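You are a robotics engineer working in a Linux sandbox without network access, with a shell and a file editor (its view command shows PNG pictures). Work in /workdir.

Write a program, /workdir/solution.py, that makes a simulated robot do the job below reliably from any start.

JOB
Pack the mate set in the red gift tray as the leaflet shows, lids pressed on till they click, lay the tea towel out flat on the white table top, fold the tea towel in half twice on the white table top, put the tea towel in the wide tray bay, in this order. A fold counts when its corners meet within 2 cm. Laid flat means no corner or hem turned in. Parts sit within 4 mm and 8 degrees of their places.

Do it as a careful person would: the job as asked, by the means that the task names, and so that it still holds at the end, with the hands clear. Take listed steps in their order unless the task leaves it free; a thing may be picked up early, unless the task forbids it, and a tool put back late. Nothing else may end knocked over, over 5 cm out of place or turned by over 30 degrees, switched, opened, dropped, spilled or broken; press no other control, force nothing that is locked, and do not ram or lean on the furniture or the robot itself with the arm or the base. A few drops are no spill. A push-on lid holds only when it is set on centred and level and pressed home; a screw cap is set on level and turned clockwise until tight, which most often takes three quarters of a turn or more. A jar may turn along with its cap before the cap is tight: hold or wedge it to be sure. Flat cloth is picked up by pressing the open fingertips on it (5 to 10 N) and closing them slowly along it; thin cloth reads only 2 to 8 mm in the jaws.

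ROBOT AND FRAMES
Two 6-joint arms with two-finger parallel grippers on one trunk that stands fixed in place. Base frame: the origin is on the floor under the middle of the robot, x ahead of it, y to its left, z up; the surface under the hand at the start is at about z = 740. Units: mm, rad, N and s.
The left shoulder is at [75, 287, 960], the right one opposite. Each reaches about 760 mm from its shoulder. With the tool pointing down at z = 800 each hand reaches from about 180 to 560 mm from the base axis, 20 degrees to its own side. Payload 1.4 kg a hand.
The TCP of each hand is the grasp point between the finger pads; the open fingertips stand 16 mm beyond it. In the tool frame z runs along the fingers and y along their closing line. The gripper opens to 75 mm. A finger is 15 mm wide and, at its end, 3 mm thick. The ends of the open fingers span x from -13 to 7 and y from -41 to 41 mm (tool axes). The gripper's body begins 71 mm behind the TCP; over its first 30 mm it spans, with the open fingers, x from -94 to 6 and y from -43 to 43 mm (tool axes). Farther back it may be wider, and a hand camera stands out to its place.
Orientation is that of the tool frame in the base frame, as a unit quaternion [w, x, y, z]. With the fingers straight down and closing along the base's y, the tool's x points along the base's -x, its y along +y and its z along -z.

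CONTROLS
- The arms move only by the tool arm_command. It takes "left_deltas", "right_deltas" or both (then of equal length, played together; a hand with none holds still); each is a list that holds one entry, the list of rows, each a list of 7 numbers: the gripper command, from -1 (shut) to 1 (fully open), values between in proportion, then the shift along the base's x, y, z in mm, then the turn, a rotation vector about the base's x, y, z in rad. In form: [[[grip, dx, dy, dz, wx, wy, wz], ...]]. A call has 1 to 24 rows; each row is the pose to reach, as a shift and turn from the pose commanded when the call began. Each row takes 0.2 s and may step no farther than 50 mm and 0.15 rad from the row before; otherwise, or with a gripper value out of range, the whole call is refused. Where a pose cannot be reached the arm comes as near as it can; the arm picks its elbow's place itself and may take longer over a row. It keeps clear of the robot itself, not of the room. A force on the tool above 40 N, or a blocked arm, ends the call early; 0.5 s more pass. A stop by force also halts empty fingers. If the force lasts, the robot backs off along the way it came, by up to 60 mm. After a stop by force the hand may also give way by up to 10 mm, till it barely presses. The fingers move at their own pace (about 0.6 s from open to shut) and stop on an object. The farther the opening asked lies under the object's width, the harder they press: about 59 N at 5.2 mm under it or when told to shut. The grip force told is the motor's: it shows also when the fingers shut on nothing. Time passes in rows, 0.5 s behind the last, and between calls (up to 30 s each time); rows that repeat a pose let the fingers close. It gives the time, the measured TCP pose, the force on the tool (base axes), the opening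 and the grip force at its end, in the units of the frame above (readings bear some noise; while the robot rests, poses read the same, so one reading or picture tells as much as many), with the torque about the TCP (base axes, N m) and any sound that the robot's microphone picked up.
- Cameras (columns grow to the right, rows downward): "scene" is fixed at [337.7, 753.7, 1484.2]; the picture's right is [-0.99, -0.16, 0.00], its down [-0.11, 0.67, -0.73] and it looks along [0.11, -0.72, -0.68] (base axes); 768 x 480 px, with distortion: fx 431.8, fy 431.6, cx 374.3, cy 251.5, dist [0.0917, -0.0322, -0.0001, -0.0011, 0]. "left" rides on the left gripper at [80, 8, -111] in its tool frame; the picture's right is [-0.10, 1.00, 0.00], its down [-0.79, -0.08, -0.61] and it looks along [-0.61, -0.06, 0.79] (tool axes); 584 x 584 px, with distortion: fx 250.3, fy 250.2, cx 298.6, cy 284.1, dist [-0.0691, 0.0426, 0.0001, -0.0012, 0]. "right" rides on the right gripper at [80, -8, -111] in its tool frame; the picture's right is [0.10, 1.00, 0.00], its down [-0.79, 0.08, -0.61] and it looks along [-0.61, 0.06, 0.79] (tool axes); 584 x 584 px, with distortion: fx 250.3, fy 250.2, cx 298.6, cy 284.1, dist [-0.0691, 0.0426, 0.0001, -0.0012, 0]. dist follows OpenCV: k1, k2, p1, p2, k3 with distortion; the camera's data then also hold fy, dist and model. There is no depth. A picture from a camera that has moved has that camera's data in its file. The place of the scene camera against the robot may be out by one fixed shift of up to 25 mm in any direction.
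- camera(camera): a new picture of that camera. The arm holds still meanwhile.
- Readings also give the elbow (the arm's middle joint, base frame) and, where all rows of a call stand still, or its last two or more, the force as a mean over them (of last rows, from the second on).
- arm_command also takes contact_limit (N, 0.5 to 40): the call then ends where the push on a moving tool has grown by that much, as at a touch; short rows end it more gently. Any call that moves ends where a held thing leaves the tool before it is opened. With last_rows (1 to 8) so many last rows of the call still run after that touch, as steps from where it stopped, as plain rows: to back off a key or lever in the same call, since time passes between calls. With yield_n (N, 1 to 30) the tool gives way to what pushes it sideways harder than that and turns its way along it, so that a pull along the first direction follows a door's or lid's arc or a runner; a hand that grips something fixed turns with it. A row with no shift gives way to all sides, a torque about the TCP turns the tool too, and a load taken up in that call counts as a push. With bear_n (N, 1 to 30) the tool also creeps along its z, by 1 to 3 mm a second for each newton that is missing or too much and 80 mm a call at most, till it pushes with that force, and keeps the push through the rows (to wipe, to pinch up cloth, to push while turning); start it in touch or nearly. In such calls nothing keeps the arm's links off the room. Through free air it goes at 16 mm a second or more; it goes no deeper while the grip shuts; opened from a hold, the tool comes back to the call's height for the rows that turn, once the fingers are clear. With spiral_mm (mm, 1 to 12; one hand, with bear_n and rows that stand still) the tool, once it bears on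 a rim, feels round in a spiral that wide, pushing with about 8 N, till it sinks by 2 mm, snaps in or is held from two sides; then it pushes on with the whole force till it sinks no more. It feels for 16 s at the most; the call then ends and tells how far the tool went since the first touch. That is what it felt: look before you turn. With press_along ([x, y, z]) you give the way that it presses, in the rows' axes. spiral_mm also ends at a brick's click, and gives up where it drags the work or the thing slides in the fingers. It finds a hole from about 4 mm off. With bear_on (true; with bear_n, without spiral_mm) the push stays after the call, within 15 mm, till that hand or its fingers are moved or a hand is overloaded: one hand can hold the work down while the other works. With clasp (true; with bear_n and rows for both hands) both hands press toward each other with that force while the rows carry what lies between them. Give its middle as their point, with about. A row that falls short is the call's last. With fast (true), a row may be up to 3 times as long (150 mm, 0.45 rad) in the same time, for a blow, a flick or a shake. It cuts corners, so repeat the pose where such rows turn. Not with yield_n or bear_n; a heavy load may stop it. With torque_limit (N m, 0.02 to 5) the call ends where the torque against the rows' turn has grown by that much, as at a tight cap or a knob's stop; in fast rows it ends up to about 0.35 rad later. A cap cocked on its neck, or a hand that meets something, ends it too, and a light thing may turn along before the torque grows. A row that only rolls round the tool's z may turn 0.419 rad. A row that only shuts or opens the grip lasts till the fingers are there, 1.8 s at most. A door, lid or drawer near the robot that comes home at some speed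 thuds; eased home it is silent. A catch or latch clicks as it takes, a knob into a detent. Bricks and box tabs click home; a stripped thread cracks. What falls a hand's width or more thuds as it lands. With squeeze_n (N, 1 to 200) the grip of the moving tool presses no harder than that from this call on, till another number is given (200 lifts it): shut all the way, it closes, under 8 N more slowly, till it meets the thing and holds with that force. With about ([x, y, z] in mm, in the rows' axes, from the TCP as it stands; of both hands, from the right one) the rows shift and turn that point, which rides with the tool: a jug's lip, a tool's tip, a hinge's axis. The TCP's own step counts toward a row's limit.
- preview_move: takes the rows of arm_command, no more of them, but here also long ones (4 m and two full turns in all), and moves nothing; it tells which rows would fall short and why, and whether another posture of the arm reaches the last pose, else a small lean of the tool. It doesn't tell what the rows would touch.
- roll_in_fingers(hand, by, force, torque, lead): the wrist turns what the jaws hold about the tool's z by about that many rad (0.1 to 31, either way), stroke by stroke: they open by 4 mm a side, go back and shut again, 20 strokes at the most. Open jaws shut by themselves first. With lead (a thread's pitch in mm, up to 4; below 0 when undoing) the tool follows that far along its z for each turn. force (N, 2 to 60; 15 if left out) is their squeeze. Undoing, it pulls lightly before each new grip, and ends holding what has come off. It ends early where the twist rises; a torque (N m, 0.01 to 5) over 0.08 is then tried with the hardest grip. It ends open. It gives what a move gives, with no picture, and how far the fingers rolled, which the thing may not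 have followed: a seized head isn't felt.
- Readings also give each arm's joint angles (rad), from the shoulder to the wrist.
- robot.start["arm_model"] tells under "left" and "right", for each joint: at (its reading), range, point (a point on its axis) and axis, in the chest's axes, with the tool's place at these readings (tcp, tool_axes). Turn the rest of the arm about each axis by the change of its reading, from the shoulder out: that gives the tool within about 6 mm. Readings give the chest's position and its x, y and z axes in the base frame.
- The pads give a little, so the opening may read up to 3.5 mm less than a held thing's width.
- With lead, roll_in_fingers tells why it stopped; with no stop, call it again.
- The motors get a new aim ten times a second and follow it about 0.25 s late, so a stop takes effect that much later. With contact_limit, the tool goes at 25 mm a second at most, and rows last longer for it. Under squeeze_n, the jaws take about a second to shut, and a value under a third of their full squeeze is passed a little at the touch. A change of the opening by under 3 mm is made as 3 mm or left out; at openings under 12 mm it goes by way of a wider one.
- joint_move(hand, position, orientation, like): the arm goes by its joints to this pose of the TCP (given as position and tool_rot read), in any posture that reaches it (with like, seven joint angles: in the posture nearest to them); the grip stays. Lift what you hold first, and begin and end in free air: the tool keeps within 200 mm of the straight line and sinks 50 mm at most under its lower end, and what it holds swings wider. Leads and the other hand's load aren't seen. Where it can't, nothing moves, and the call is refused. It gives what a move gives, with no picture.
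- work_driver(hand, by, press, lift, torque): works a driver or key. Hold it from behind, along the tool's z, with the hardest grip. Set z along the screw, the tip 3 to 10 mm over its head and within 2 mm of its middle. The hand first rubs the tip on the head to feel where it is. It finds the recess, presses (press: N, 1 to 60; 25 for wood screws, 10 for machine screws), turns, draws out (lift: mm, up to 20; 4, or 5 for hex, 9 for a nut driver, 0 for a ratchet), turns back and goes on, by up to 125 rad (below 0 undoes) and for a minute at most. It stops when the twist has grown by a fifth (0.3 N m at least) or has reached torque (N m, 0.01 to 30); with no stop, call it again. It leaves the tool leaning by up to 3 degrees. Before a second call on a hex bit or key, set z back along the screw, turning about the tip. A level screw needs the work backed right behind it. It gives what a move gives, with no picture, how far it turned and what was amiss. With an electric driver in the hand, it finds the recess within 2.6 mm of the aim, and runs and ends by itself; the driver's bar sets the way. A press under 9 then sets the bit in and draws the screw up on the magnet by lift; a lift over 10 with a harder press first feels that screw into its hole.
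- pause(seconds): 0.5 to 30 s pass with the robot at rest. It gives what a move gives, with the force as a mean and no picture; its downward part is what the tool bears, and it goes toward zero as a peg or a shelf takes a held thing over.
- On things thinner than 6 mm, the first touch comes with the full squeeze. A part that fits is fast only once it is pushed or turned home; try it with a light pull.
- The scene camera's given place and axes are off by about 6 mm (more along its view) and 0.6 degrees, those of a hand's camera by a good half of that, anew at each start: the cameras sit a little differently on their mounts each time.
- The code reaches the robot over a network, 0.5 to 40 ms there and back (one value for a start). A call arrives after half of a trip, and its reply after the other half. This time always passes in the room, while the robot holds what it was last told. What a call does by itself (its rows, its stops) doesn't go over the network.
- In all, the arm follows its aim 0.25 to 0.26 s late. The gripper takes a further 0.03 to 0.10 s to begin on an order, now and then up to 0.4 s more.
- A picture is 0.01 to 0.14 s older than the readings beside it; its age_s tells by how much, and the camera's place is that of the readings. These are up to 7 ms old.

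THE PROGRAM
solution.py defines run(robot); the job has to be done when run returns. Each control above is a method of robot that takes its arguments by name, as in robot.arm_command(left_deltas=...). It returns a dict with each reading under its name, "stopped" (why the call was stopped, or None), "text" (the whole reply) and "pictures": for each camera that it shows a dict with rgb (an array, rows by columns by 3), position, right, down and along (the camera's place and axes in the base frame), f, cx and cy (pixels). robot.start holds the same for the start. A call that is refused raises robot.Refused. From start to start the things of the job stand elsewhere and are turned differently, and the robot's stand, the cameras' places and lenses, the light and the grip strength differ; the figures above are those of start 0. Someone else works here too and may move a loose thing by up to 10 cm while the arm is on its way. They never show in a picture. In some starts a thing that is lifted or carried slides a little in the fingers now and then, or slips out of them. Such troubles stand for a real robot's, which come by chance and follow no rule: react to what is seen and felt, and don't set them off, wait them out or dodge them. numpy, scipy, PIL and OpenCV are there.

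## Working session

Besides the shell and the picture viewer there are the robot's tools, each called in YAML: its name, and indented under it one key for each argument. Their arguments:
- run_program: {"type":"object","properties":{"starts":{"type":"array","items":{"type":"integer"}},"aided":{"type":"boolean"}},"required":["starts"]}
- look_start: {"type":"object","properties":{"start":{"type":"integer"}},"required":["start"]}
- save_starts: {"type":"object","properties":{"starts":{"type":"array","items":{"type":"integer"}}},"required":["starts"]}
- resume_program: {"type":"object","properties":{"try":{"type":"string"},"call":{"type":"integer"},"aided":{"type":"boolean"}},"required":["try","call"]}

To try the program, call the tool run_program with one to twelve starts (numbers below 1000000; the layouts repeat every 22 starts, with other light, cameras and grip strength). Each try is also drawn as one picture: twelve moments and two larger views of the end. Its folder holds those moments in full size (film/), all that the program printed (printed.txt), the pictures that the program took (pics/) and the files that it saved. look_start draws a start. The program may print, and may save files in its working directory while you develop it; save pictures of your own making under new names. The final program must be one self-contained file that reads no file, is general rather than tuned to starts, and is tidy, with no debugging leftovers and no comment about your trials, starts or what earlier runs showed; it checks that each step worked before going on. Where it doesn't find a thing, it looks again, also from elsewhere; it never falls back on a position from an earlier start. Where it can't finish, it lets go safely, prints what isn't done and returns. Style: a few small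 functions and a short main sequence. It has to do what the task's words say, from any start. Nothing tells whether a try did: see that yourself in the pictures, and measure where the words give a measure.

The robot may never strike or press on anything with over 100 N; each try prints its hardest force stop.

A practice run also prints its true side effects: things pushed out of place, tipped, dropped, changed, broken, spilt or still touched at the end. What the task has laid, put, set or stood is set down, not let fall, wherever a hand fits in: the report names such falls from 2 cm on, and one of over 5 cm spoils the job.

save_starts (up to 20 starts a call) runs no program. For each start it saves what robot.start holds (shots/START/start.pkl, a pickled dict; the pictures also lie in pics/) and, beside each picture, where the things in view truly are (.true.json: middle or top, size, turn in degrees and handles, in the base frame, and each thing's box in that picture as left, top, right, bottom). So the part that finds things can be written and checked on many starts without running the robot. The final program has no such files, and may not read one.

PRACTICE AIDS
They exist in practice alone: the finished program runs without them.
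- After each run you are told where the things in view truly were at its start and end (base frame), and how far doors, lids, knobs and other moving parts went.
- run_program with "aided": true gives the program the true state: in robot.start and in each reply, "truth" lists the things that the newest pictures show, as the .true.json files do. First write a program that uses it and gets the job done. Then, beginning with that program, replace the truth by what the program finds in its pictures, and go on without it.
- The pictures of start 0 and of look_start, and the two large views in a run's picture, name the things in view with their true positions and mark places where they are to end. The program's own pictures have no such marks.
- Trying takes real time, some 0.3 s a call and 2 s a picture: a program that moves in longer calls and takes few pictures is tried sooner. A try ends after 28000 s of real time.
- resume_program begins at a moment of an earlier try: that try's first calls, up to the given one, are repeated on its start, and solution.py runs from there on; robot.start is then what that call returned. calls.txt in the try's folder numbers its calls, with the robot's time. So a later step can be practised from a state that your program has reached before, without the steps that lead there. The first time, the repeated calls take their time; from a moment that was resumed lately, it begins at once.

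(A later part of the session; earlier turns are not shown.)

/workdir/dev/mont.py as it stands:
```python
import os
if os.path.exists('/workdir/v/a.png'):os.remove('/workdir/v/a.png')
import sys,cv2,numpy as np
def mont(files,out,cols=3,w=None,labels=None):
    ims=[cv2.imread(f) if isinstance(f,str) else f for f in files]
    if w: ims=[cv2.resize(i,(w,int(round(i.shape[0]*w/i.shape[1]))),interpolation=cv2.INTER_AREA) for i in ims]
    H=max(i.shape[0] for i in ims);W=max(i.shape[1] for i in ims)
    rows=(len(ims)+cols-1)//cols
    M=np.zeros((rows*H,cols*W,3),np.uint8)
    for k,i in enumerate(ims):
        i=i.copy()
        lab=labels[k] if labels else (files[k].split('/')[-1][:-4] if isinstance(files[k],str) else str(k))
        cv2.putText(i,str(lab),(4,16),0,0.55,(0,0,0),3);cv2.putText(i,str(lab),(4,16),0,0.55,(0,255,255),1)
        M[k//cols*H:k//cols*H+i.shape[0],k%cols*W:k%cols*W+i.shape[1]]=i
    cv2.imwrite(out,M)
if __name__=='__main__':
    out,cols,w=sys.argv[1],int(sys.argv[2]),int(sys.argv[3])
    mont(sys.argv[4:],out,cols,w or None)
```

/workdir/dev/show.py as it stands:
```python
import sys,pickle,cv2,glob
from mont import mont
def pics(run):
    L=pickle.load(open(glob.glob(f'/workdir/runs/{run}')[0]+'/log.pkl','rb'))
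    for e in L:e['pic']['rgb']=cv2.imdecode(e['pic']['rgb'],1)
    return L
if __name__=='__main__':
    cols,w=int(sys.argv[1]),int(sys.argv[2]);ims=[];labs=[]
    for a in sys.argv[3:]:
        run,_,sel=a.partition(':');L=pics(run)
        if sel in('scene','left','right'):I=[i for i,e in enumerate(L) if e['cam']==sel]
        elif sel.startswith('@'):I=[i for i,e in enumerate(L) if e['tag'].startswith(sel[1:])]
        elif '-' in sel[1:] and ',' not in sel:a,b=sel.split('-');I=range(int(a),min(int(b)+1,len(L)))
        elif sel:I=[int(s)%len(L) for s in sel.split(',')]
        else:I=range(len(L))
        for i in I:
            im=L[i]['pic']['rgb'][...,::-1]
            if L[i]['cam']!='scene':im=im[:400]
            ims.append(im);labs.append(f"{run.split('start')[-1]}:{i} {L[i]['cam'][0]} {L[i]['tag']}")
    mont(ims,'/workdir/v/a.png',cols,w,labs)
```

View /workdir/v/a.png

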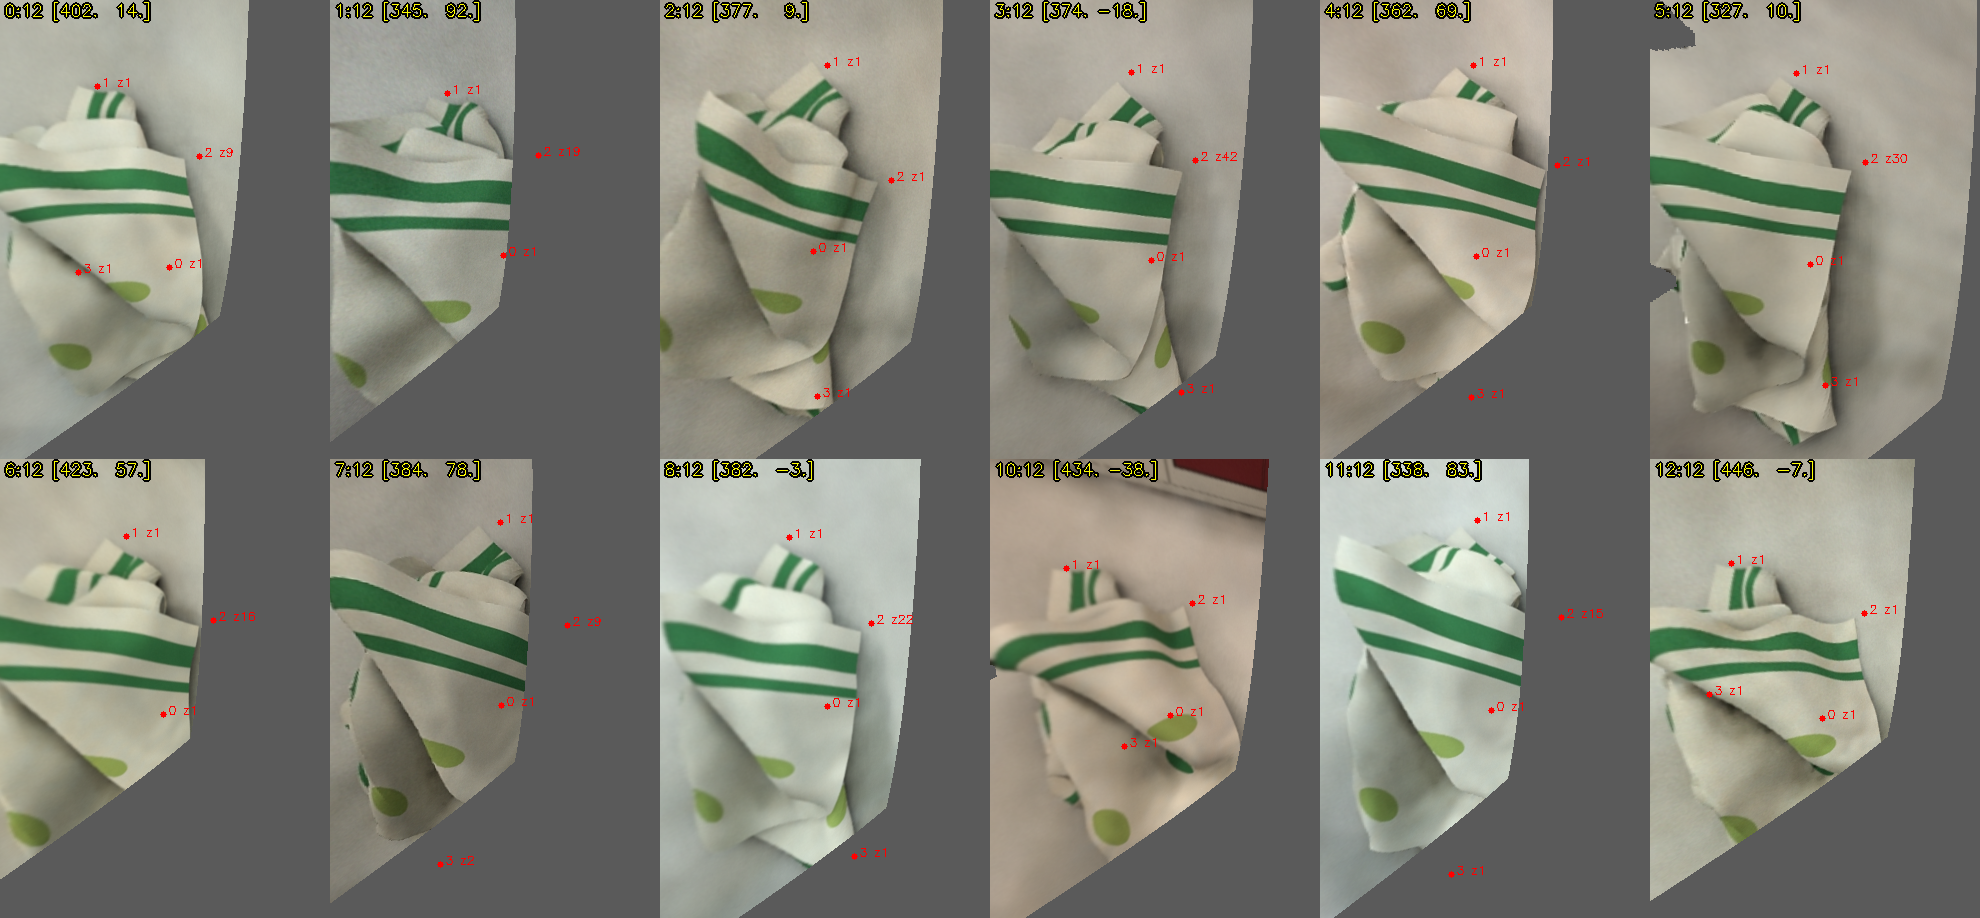

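```bash
cd /workdir; for r in 020 024; do for s in 0 1 2 3 4 5 6 7 8 10 11 12; do echo -n "$r/$s: "; awk '/^PIC 12 /{f=1} /take_end left|^PIC 1[3-9] left T overview/{if(f)exit} f&&/^(floor|held)/{printf "%s ",$0}' runs/${r}_start$s/log.txt | sed 's/np.float64//g; s/[][()]//g; s/, 60\.[0-9]//g; s/, 59\.[0-9]//g'; echo; done; done; cd dev; python3 - <<'E'
from show import *
ims=[];labs=[]
for s in (0,1,2,3,4,5,6,7,8,10,11,12):
    L=pics(f'024_start{s}');i=next(i for i in range(12,30) if L[i]['cam']=='left');ims.append(L[i]['pic']['rgb'][:400,:,::-1]);labs.append(f"{s}:{i} {L[i]['tag']}")
mont(ims,'/workdir/v/a.png',4,480,labs)
E
```

```text
020/0: floor 2.8 held 2.0 
020/1: floor 2.5 held 1.8, 53.3 
020/2: floor 2.2 held 2.4, 52.5 
020/3: floor 1.2 held 1.7, 49.9 
020/4: floor 3.6 held 1.9, 50.3 
020/5: floor 3.8 held 2.8, 50.2 
020/6: floor 5.3 held 0.0, 44.4 
020/7: floor 5.3 held 4.1, 53.6 
020/8: floor 5.4 held 2.2 
020/10: floor 2.0 held 2.1, 56.1 
020/11: floor 3.7 held 2.3, 57.0 
020/12: floor 3.3 held 0.0, 46.0 
024/0: floor 2.7 held 2.0 
024/1: floor 2.7 held 1.8, 53.2 
024/2: floor 2.0 held 2.4, 53.1 
024/3: floor 0.9 held 1.9, 50.5 
024/4: floor 3.6 held 2.9, 13.2 
024/5: floor 3.7 held 3.0, 50.4 
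024/6: floor 4.9 held 0.0, 30.2 floor 5.0 held 1.8, 57.7 
024/7: floor 4.9 held 2.2, 53.7 
024/8: floor 5.0 held 1.9 
024/10: floor 2.0 held 3.2, 5.7 
024/11: floor 3.7 held 2.4, 57.2 
024/12: floor 3.3 held 0.0, 46.5 floor 3.6 held 2.4 
```

View /workdir/v/a.png

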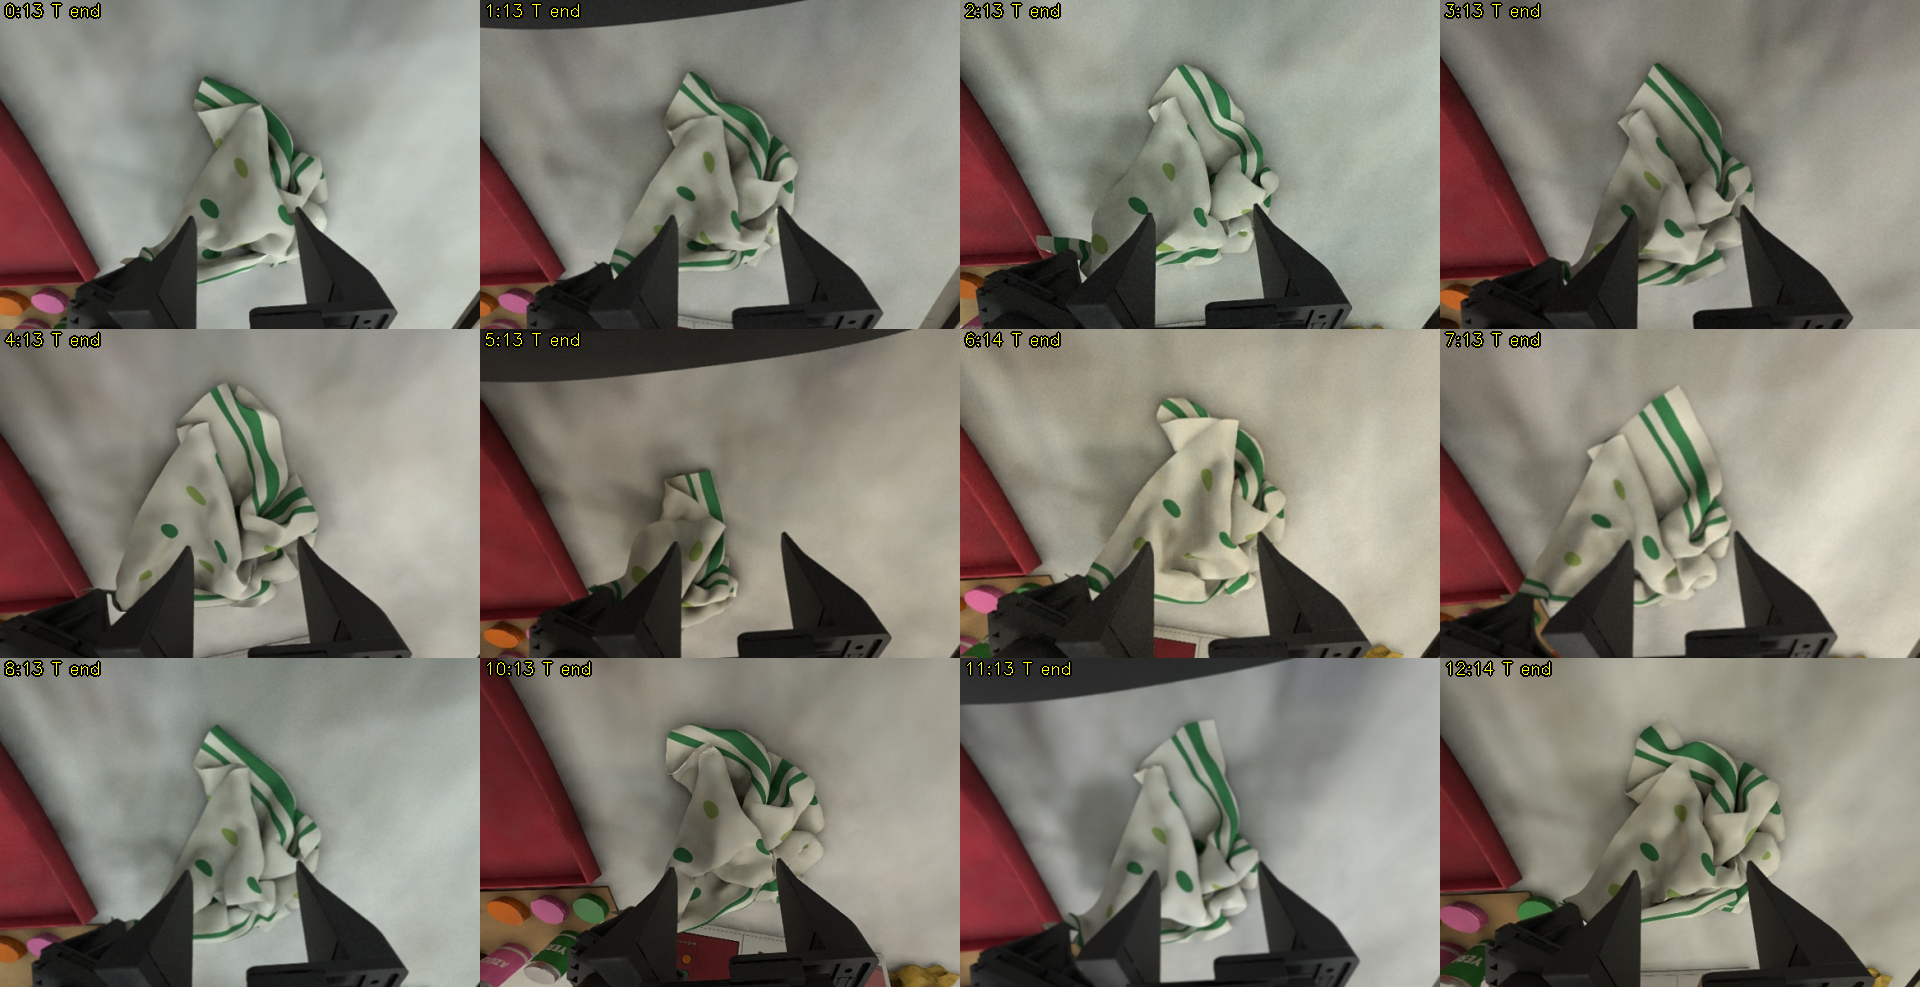

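```bash
cd /workdir; wc -l src/*.py; cat build.py; cat src/core.py
```

```text
   288 src/core.py
    56 src/debug.py
    28 src/exp.py
    74 src/fold.py
   309 src/hands.py
   210 src/hands_old.py
   318 src/pack.py
   130 src/parts.py
    16 src/state.py
    89 src/towel.py
   127 src/tray.py
   138 src/vision.py
    52 src/x1.py
    67 src/x10.py
    45 src/x11.py
    24 src/x12.py
    39 src/x13.py
    23 src/x14.py
    70 src/x2.py
    18 src/x3.py
    14 src/x4.py
    67 src/x5.py
    65 src/x6.py
    43 src/x7.py
    46 src/x8.py
    29 src/x9.py
  2385 total
import sys
parts=sys.argv[1:]
src=''.join(open(f'src/{p}.py').read() for p in parts)
compile(src,'solution.py','exec')
open('solution.py','w').write(src)
"""Packs the mate set in the gift tray, then spreads, folds and packs the tea towel."""
from itertools import product

import cv2
import numpy as np
from scipy.cluster.hierarchy import fclusterdata
from scipy.interpolate import CubicSpline
from scipy.ndimage import map_coordinates
from scipy.optimize import least_squares
from scipy.spatial.distance import cdist, pdist
from scipy.spatial.transform import Rotation

TABLE = 740.0
UP = np.array([0.0, 0.0, 1.0])
DOWN = np.diag([-1.0, 1.0, -1.0])


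class Trouble(Exception):
    """A step could not be done."""


# ---------------------------------------------------------------- geometry

def turn(rotvec):
    return cv2.Rodrigues(np.asarray(rotvec, float))[0]


def turn_vector(matrix):
    return Rotation.from_matrix(matrix).as_rotvec()


def about(axis, angle):
    return turn(np.eye(3)[axis] * angle)


def unit(v):
    v = np.asarray(v, float)
    return v / (np.linalg.norm(v, axis=-1, keepdims=True) + 1e-9)


def length(v):
    return np.linalg.norm(v, axis=-1)


def at(point, z):
    return np.array([point[0], point[1], z], float)


def heading(v):
    return np.degrees(np.arctan2(v[1], v[0]))


def toward(degrees):
    return np.array([np.cos(np.radians(degrees)), np.sin(np.radians(degrees)), 0.0])


def wrap(degrees, period=360):
    return (degrees + period / 2) % period - period / 2


def placed(pose, points):
    """Points of a thing's own frame, for the thing at this pose. A pose is a point and a frame."""
    return pose[0] + np.asarray(points, float) @ pose[1].T


def joined(first, second):
    return placed(first, second[0]), first[1] @ second[1]


def undone(pose):
    return -pose[0] @ pose[1], pose[1].T


def camera_pose(picture):
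    left, _, right = np.linalg.svd(np.transpose([picture["right"], picture["down"], picture["along"]]))
    return np.array(picture["position"], float), left @ right


def facing(yaw, tilt=0.0):
    """Fingers down, camera looking toward `yaw`, fingertips swung forward by `tilt` degrees."""
    return about(2, np.radians(yaw)) @ about(1, -np.radians(tilt)) @ DOWN


# ---------------------------------------------------------------- arms

JOINT_LOW = np.array([-2.4, -1.35, 0.62, -1.45, -1.4, -1.96])
JOINT_HIGH = np.array([2.4, 1.95, 2.75, 1.45, 1.4, 1.96])
STIFFNESS = np.array([50.0, 75, 80, 10, 5, 5]) * 1000  # N mm per rad
LEANS = sorted(product(range(-48, 100, 3), range(-30, 31, 10), range(-90, 91, 15)), key=lambda angles: np.abs(angles) @ [1, 1.4, 2.5])
HAND_BALLS = np.array([(x, side * y, z, radius) for side in (1, -1) for x, y, z, radius in (
    (4, 35, 12, 4), (-4, 35, 12, 4), (2, 37, -3, 4), (-14, 37, -3, 4), (0, 40, -22, 7), (-26, 40, -22, 7),
    (-4, 46, -42, 10), (-38, 46, -42, 10), (-10, 30, -84, 17), (-45, 30, -84, 17), (-80, 30, -84, 17),
    (-20, 50, -115, 25), (-70, 50, -115, 25), (80, 14, -120, 28), (35, 0, -125, 25), (60, 0, -70, 6), (42, 0, -35, 6))])


def forward(q):
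    """Pose of the TCP, from the foot of the arm, at the joint angles q."""
    frame = about(2, q[0])
    point = frame @ [20, 0, 0]
    for angle, link in ((q[1], [0, 0, 264]), (q[2] - np.pi / 2, [245, 0, 60]), (q[3] - np.pi / 2, [0, 0, -74])):
        frame = frame @ about(1, angle)
        point = point + frame @ link
    frame = frame @ about(0, q[4]) @ about(2, -q[5])
    return point + frame @ [-44, 0, -166], frame @ DOWN


def inverse(point, frame):
    """Joint angles for a pose of the TCP; beyond its reach the arm is taken as stretched."""
    wrist = point - frame @ [44, 0, 166]
    swing = np.arctan2(wrist[1], wrist[0])
    local = about(2, -swing) @ frame
    pitch = np.arctan2(local[0, 2], -local[2, 2])
    out = np.hypot(wrist[0], wrist[1]) - 20 - 74 * np.sin(pitch)
    up = wrist[2] + 74 * np.cos(pitch)
    upper, fore = 264, np.hypot(245, 60)
    bend = np.arccos(np.clip((out ** 2 + up ** 2 - upper ** 2 - fore ** 2) / (2 * upper * fore), -1, 1))
    shoulder = np.arctan2(out, up) - np.arctan2(fore * np.sin(bend), upper + fore * np.cos(bend))
    elbow = bend + np.arctan2(60, 245)
    return np.array([swing, shoulder, elbow, np.pi - pitch - shoulder - elbow,
                     np.arcsin(np.clip(local[1, 2], -1, 1)), np.arctan2(local[1, 0], local[1, 1])])


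def friction(q):
    """How far each joint stays behind its command."""
    return np.radians([0.22, max(0.52, 0.0018 * (length(forward(q)[0][:2]) - 40)), 0.48, 0.43, 0.33, 0.33])


def give(q):
    """How far each joint gives way to a push of 1 N from below."""
    return np.array([forward(q + step)[0][2] - forward(q)[0][2] for step in np.eye(6) * 0.001]) * 1000 / STIFFNESS


def off_base(pose):
    """How far the hand stays from the robot's base plate, which overhangs the table."""
    x, y, z = placed(pose, HAND_BALLS[:, :3]).T
    return (length(np.maximum(np.c_[x - 163, np.abs(y) - 475, np.abs(z - 877) - 42], 0)) - HAND_BALLS[:, 3]).min()


class Arm:
    """One arm. Its poses are true ones: the readings, corrected by what its camera has seen."""

    def __init__(self, robot, name):
        self.robot, self.name = robot, name
        self.side = 1 if name == "left" else -1
        self.foot = np.array([60.0, 300.0 * self.side, 960.0])
        self.errors = np.zeros(12)  # joint offsets, shift of the foot, turn of the camera
        self.lens_shift = np.zeros(3)
        self.white = np.full(3, 190.0)
        self.lag = self.lead = self.strain = np.zeros(6)
        self.read(robot.start)
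        self.gap = self.opening
        self.mount = joined(undone(self.pose()), camera_pose(robot.start["pictures"][name]))

    def read(self, reply):
        w, x, y, z = reply[self.name + "_tool_rot"]
        self.q = inverse(reply[self.name + "_position"] - self.foot, Rotation.from_quat([x, y, z, w]).as_matrix())
        self.opening, self.grip = reply[self.name + "_opening"], reply[self.name + "_grasp_force"]
        self.force = np.array(reply[self.name + "_wrist_force"], float)

    def pose(self, q=None, errors=None):
        errors = self.errors if errors is None else errors
        point, frame = forward((self.q if q is None else q) + errors[:6])
        return point + self.foot + errors[6:9], frame

    def eye(self, q=None, errors=None):
        """The true pose of the hand's camera."""
        errors = self.errors if errors is None else errors
        return joined(self.pose(q, errors), (self.mount[0] + self.lens_shift, self.mount[1] @ turn(errors[9:])))

    @property
    def point(self):
        return self.pose()[0]

    @property
    def frame(self):
        return self.pose()[1]

    def joints(self, point, frame):
        return inverse(point - self.foot - self.errors[6:9], frame) - self.errors[:6]

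    def reaches(self, point, frame, margin=0.0):
        q = self.joints(point, frame)
        return bool(np.all(q > JOINT_LOW + margin) and np.all(q < JOINT_HIGH - margin))

    def bearing(self, point):
        return heading(np.asarray(point)[:2] - self.foot[:2])

    def leaned(self, point, frame):
        """The frame, swung outward, sideways or round just far enough for the arm to reach the point."""
        axes = np.radians([toward(self.bearing(point) - 90), toward(self.bearing(point))])
        for least, (*lean, spin) in product((0, -15), LEANS):
            swung = turn(lean @ axes) @ about(2, np.radians(spin)) @ frame
            if self.reaches(point, swung) and off_base((point, swung)) > least:
                return swung
        raise Trouble(f"the {self.name} hand cannot reach {np.round(point)}")

    def commands(self, poses, pushes):
        """Joint angles to command for these true poses and downward pushes, each joint led by its friction."""
        q, lag, result = self.q + self.strain, self.lag - self.strain, []
        for pose, push in zip(poses, pushes):
            goal = self.joints(*pose)
            self.strain = -push * give(goal) if push else np.zeros(6)
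            lag = np.clip(lag + 8 * (goal + self.strain - q), -friction(goal), friction(goal))
            q = goal + self.strain
            result.append(q + lag)
        self.lead = lag
        return result

    def follow(self, reply, command, touching):
        """Takes in a reply and keeps track of how far the command leads each joint."""
        self.read(reply)
        self.lag, band = command - self.q, friction(self.q)
        if reply["stopped"] or not touching:
            self.lag = np.where(np.abs(self.lead) > 0.95 * band, self.lead, np.clip(self.lag, -band, band))
            self.strain = np.zeros(6)


def between(start, end, share):
    """The pose that lies this share of the way from one pose to another."""
    return (start[0] + (end[0] - start[0]) * share,
            turn(turn_vector(end[1] @ start[1].T) * share) @ start[1])


def in_rows(paths, step):
    """Cuts paths of equally many poses into rows that are no longer than `step`."""
    here = {arm: arm.pose() for arm in paths}
    rows = {arm: [] for arm in paths}
    for index in range(len(next(iter(paths.values())))):
        count = max(max(length(path[index][0] - here[arm][0]) / step,
                        length(turn_vector(path[index][1] @ here[arm][1].T)) / 0.1) for arm, path in paths.items())
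        count = max(1, int(np.ceil(count)))
        for arm, path in paths.items():
            for k in range(1, count + 1):
                point, frame = between(here[arm], path[index], k / count)
                rows[arm].append((point, frame if arm.reaches(point, frame, -0.05) else arm.leaned(point, frame)))
            here[arm] = path[index]
    return rows


def play(rows, gaps=None, pushes=None, **options):
    """Sends rows of true poses, optionally with finger gaps and downward pushes, in as many calls as it takes."""
    count = len(next(iter(rows.values())))
    touching, pushes = pushes is not None, np.zeros(count) + (0 if pushes is None else pushes)
    for first in range(0, count, 24):
        deltas, last = {}, {}
        for arm, poses in rows.items():
            origin = previous = forward(arm.q + arm.lag)
            deltas[arm.name + "_deltas"] = [lines := []]
            for k, command in enumerate(arm.commands(poses[first:first + 24], pushes[first:])):
                pose = forward(command)
                size = max(length(pose[0] - previous[0]) / 49, length(turn_vector(pose[1] @ previous[1].T)) / 0.145)
                previous = pose = between(previous, pose, 1 / max(size, 1))
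                arm.gap = gaps[arm][first + k] if gaps and arm in gaps else arm.gap
                lines.append([float(v) for v in (np.clip(arm.gap / 37.5 - 1, -1, 1), *(pose[0] - origin[0]),
                                                 *turn_vector(pose[1] @ origin[1].T))])
            last[arm] = inverse(*previous)
        reply = arm.robot.arm_command(**deltas, **options)
        for arm in rows:
            arm.follow(reply, last[arm], touching)
        note(reply, rows, first, options)  #D
        if reply["stopped"]:
            break
    return reply


def travel(paths, step=35.0, within=8.0, **options):
    """Moves one or both hands along their paths, and makes up for a miss at the end."""
    for _ in range(4):
        reply = play({arm: rows + rows[-1:] for arm, rows in in_rows(paths, step).items()}, **options)
        paths = {arm: path[-1:] for arm, path in paths.items()}
        if reply["stopped"] or all(length(arm.point - path[0][0]) < within for arm, path in paths.items()):
            break
    return reply


def move(arm, point, frame=None, **options):
    return travel({arm: [(np.asarray(point, float), arm.frame if frame is None else frame)]}, **options)


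def fingers(gaps, rows=3, **options):
    """Takes the fingers of one or both hands to these gaps while the hands hold still."""
    return play({arm: [arm.pose()] * (rows + 1) for arm in gaps},
                {arm: [*np.linspace(arm.gap, gap, rows + 1)[1:], gap] for arm, gap in gaps.items()}, **options)


def ease(*arms):
    """Takes the push off hands that press on something."""
    return play({arm: [arm.pose()] * 4 for arm in arms}, pushes=0)
```

```bash
cd /workdir; cat src/vision.py src/towel.py
```

```text
# ---------------------------------------------------------------- pictures

FINGER_INSIDE = np.array([[-6.0, 0, 15.7], [-31, 0, -19.3]])
FINGER_OUTSIDE = np.array([[6.0, 3.4, 11.9], [6, 7.4, -10.6], [6, 17.8, -35.2]])


def finger_edges(side, opening):
    """The inner and the outer edge of a finger as the camera sees them, in the tool's frame."""
    return [(edge + [0, opening / 2, 0]) * [1, side, 1] for edge in (FINGER_INSIDE, FINGER_OUTSIDE)]


class View:
    """A picture of a hand's camera. The table is about 1 in `rgb`; r, g and b are the logarithms."""

    def __init__(self, arm):
        reply = arm.robot.camera(camera=arm.name)
        picture = reply["pictures"][arm.name]
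        point, frame = joined(camera_pose(picture), undone(arm.mount))
        arm.q = inverse(point - arm.foot, frame)
        keep(reply, arm.name, arm)  #D
        self.arm, self.q, self.eye, self.hand = arm, arm.q, arm.eye(), arm.pose()
        self.lens = np.array([[picture["f"], 0, picture["cx"]], [0, picture["fy"], picture["cy"]], [0, 0, 1]])
        self.distortion = np.array(picture["dist"], float)
        self.rgb = cv2.GaussianBlur(np.array(picture["rgb"], np.float32), (0, 0), 0.8) / np.float32(arm.white)
        self.r, self.g, self.b = np.moveaxis(np.log(self.rgb + 0.02), 2, 0)
        self.free = self.beside_hand()

    def beside_hand(self):
        """Mask of the pixels that the hand does not cover."""
        covered = np.zeros(self.r.shape, np.uint8)
        for side in (1, -1):
            inside, outside = finger_edges(side, self.arm.opening)
            root = [outside[-1] + (outside[-1] - outside[-2]) * 1.2, inside[-1] + [0, 0, -20]]
            shape = self.project(placed(self.hand, np.vstack([inside[::-1], outside, root])))
            cv2.fillPoly(covered, [np.int32(shape)], 1)
        covered = cv2.dilate(covered, np.ones((7, 7)))
        covered[366:, 90:500] = covered[430:] = 1
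        return np.pad(1 - covered[3:-3, 3:-3], 3)

    def project(self, points):
        local = placed(undone(self.eye), points)
        flat = local[..., :2] / np.maximum(local[..., 2:], 1.0)
        square = np.minimum((flat ** 2).sum(-1, keepdims=True), 4)
        k1, k2, p1, p2, _ = self.distortion
        bent = flat * (1 + k1 * square + k2 * square ** 2 + 2 * (flat @ [[p2], [p1]])) + square * [p2, p1]
        return bent * self.lens.diagonal()[:2] + self.lens[:2, 2]

    def ground(self, pixels, z=TABLE):
        """The points at height z that these pixels show."""
        flat = cv2.undistortPoints(np.array(pixels, float).reshape(-1, 1, 2), self.lens, self.distortion)[:, 0]
        rays = np.c_[flat, np.ones(len(flat))] @ self.eye[1].T
        return self.eye[0] + rays * (z - self.eye[0][2]) / np.minimum(rays[:, 2:], -0.05)

    def tint(self, weights):
        return weights[0] * self.r + weights[1] * self.g + weights[2] * self.b

    def hide(self, points):
        """Leaves out the part of the picture that the hull of these points covers."""
        ahead = points[placed(undone(self.eye), points)[:, 2] > 15]
        if len(ahead):
            cv2.fillConvexPoly(self.free, cv2.convexHull(np.int32(self.project(ahead))), 0)

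    def shows(self, points):
        return sample(self.free, self.project(points), 0) > 0


def sample(layer, pixels, order=1):
    return map_coordinates(layer, [pixels[..., 1], pixels[..., 0]], order=order)


def ramp(value, low, high):
    return np.clip((value - low) / (high - low), 0, 1)


def line(start, end, count):
    return np.linspace(start, end, count, dtype=float)


def circle(centre, radius, start=0, end=350, count=36):
    angles = np.radians(np.linspace(start, end, count))
    return centre + radius * np.c_[np.cos(angles), np.sin(angles), 0 * angles]


def find_edge(view, points, layer, reach):
    """Looks across a curve for the step at which the layer rises toward the curve's left."""
    pixels = view.project(points)
    normals = unit(np.gradient(pixels, axis=0)[:, ::-1] * [1, -1])
    offsets = np.arange(-reach - 1.5, reach + 1.51, 0.5)
    across = pixels[:, None] + normals[:, None] * offsets[:, None]
    values, free = sample(layer, across), sample(view.free, across, 0)
    colours = np.dstack([sample(view.rgb[..., channel], across) for channel in range(3)])
    rise = (values[:, 4:] - values[:, :-4]) * free[:, 4:] * free[:, :-4]
    change = length(colours[:, 4:] - colours[:, :-4])
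    near = np.abs(np.arange(rise.shape[1]) - rise.argmax(1)[:, None]) <= 2
    best, each = (change * near)[:, 1:-1].argmax(1) + 1, np.arange(len(points))
    before, peak, after = (change[each, best + k] for k in (-1, 0, 1))
    offset = offsets[best + 2] + np.clip((after - before) / (4 * (2 * peak - before - after) + 1e-9), -0.25, 0.25)
    good = (rise[each, best] > 0.1) & (free[each, best - 1] * free[each, best + 5] > 0) & view.shows(points)
    return pixels + normals * offset[:, None], normals * good[:, None]


def fit(views, outline, guess, spread, reaches=(8, 4, 2)):
    """Moves a thing's pose until its outline lies on the edges in the pictures.

    `outline(view, eye)` gives curves in the thing's own frame, each with the layer to look in.
    `spread` tells how far the pose may be from the guess: three shifts in mm and three turns in degrees.
    Returns the pose and the share of the outline that was found."""
    def pose_for(x):
        return joined(guess, ((x * spread)[:3], turn(np.radians(x * spread)[3:])))

    def misses(x):
        pose = pose_for(x)
        return np.concatenate([((view.project(placed(pose, points)) - pixels) * normals).sum(1)
                               for view, points, pixels, normals in found] + [2 * x])

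    x = np.zeros(6)
    for reach in reaches:
        pose, found = pose_for(x), []
        for view in views:
            curves = outline(view, placed(undone(pose), view.eye[0]))
            edges = [(points, *find_edge(view, placed(pose, points), layer, reach)) for points, layer in curves]
            found.append((view, *map(np.vstack, zip(*edges))))
        x = least_squares(misses, x, loss="soft_l1", f_scale=max(0.4, reach / 8), max_nfev=12).x
    hit = np.concatenate([normals.any(1) for *_, normals in found]) & (np.abs(misses(x)[:-6]) < 1.2)
    shown = sum(view.shows(placed(pose, points)).sum() for view, points, *_ in found)
    FITS.append((found, hit))  #D
    return pose_for(x), hit.sum() / max(shown, min(len(hit) * 0.6, 100))


def largest_patch(mask):
    count, labels, stats, _ = cv2.connectedComponentsWithStats(np.uint8(mask), connectivity=4)
    return labels == 1 + stats[1:, 4].argmax() if count > 1 else labels > 0


def pixels_of(mask):
    return np.argwhere(mask)[:, ::-1]


# ---------------------------------------------------------------- seeing the towel

TOWEL = np.array([460.0, 345.0])
CLOTH = TABLE + 2
GREEN = (-1, 2, -1)
STRIPES = (18.6, 34.6), (46.0, 53.0)
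DOTS = np.array([(x, y, 0) for x in np.linspace(101.5, 358.5, 5) for y in np.linspace(48, 297, 4)])
DOT_RADII = np.array([8.2, 15.8, 0])


def greens(view):
    mask = (view.tint(GREEN) > 0.42) & (view.g - view.r > -0.03) & (view.g - view.b > 0.12) & (view.g > -1.9)
    return cv2.medianBlur(np.uint8(mask), 3) & view.free


def green_points(view):
    """Points of the towel's stripes and dots, as they lie on the table."""
    pixels = pixels_of(greens(view))
    points = view.ground(pixels, CLOTH) if len(pixels) else np.zeros((0, 3))
    points = points[(np.abs(points[:, :2] - [390, 100]) < [270, 560]).all(1)]
    if len(points) < 30:
        return points[:0]
    points = points[::1 + len(points) // 1000]
    groups = fclusterdata(points, 85, "distance")
    return points[groups == np.bincount(groups).argmax()]


def corner_outline(view, eye):
    """A corner's own x runs along the long edge and its y along the short one."""
    curves = [DOTS[0] + circle(0, 1, 0, 340, 16) * DOT_RADII]
    for low, high in STRIPES:
        curves += [line([low, 70, 0], [low, 5, 0], 9), line([low + 2.5, 0, 0], [high - 2.5, 0, 0], 3), line([high, 5, 0], [high, 70, 0], 9)]
    layer = view.tint(GREEN)
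    return [(points if eye[2] > 0 else points[::-1], layer) for points in curves]


def dots_in(view, height=CLOTH):
    """The middle of each dot in the picture, with the heading of its short axis."""
    count, labels = cv2.connectedComponents(greens(view))
    for label in range(1, count):
        points = view.ground(pixels_of(labels == label), height)
        if len(points) > 15:
            sizes, axes = np.linalg.eigh(np.cov(points[:, :2].T))
            if np.all(np.abs(2 * np.sqrt(np.abs(sizes)) - DOT_RADII[:2]) < [4, 6]):
                yield points.mean(0), heading(axes[:, 0])


def by_dots(view, pose, spot, height=CLOTH):
    """A corner's pose, corrected so that the dots near this spot of the towel lie where they are seen; or None."""
    seen = np.array([middle for middle, _ in dots_in(view, height)]).reshape(-1, 3)
    seen = seen[(cdist(seen, placed(pose, DOTS)).min(1) < 28) & (length(seen - placed(pose, spot)) < 165)]
    if len(seen) < 2:
        return None
    expected = placed(pose, DOTS[cdist(seen, placed(pose, DOTS)).argmin(1)])
    first, second = (points - points.mean(0) for points in (expected, seen))
    swing = about(2, np.arctan2(np.cross(first, second)[:, 2].sum(), (first * second).sum()))
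    say('dots', len(seen), seen.mean(0) - expected.mean(0), length(first @ swing.T - second).max().round(1))  #D
    return seen.mean(0) + swing @ (pose[0] - expected.mean(0)), swing @ pose[1]


def corners_in(view, stacked=False):
    """The poses of the corners that lie open. In a stack, stripes of a lower layer may show beyond a corner."""
    green, found = greens(view), []
    stripe, hem = line([26.6, 8, 0], [26.6, 70, 0], 8), line([23, 7, 0], [30, 7, 0], 3)
    beyond = np.array([[x, -y - 24 * stacked, 0] for x in range(6, 47, 5) for y in (8, 15)])

    def covered(pose, points, mask=green):
        return sample(mask, view.project(placed(pose, points)), 0).mean()

    for (middle, yaw), swing, flip in product(dots_in(view), (0, 180), (0, np.pi)):
        frame = about(2, np.radians(yaw + swing)) @ about(0, flip)
        guess = middle - frame @ DOTS[0], frame
        if covered(guess, stripe) > 0.3 and covered(guess, beyond) < 0.5:
            scale = 250 / length(guess[0] - view.eye[0])
            pose, share = fit([view], corner_outline, guess, [6, 6, 4, 3, 3, 5], (round(9 * scale), round(1 + 3 * scale), 2))
            SCORE.append((pose[0], round(share, 2), covered(pose, stripe), round(covered(pose, beyond, view.free - green), 2)))  #D
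            if (share > 0.68 and covered(pose, stripe) > 0.7 and covered(pose, hem) > 0.6
                    and covered(pose, beyond, view.free - green) > 0.9):
                frame = about(2, np.radians(heading(pose[1][:, 0]))) @ about(0, np.pi * (pose[1][2, 2] < 0))
                found.append((view.ground(view.project(pose[0]), CLOTH + 3 * stacked)[0], frame))
    return found


def corner_near(corners, point, reach):
    """The corner nearest to a point, or None if there is none within reach."""
    apart = [length((pose[0] - point)[:2]) for pose in corners]
    return corners[np.argmin(apart)] if corners and min(apart) < reach else None
```

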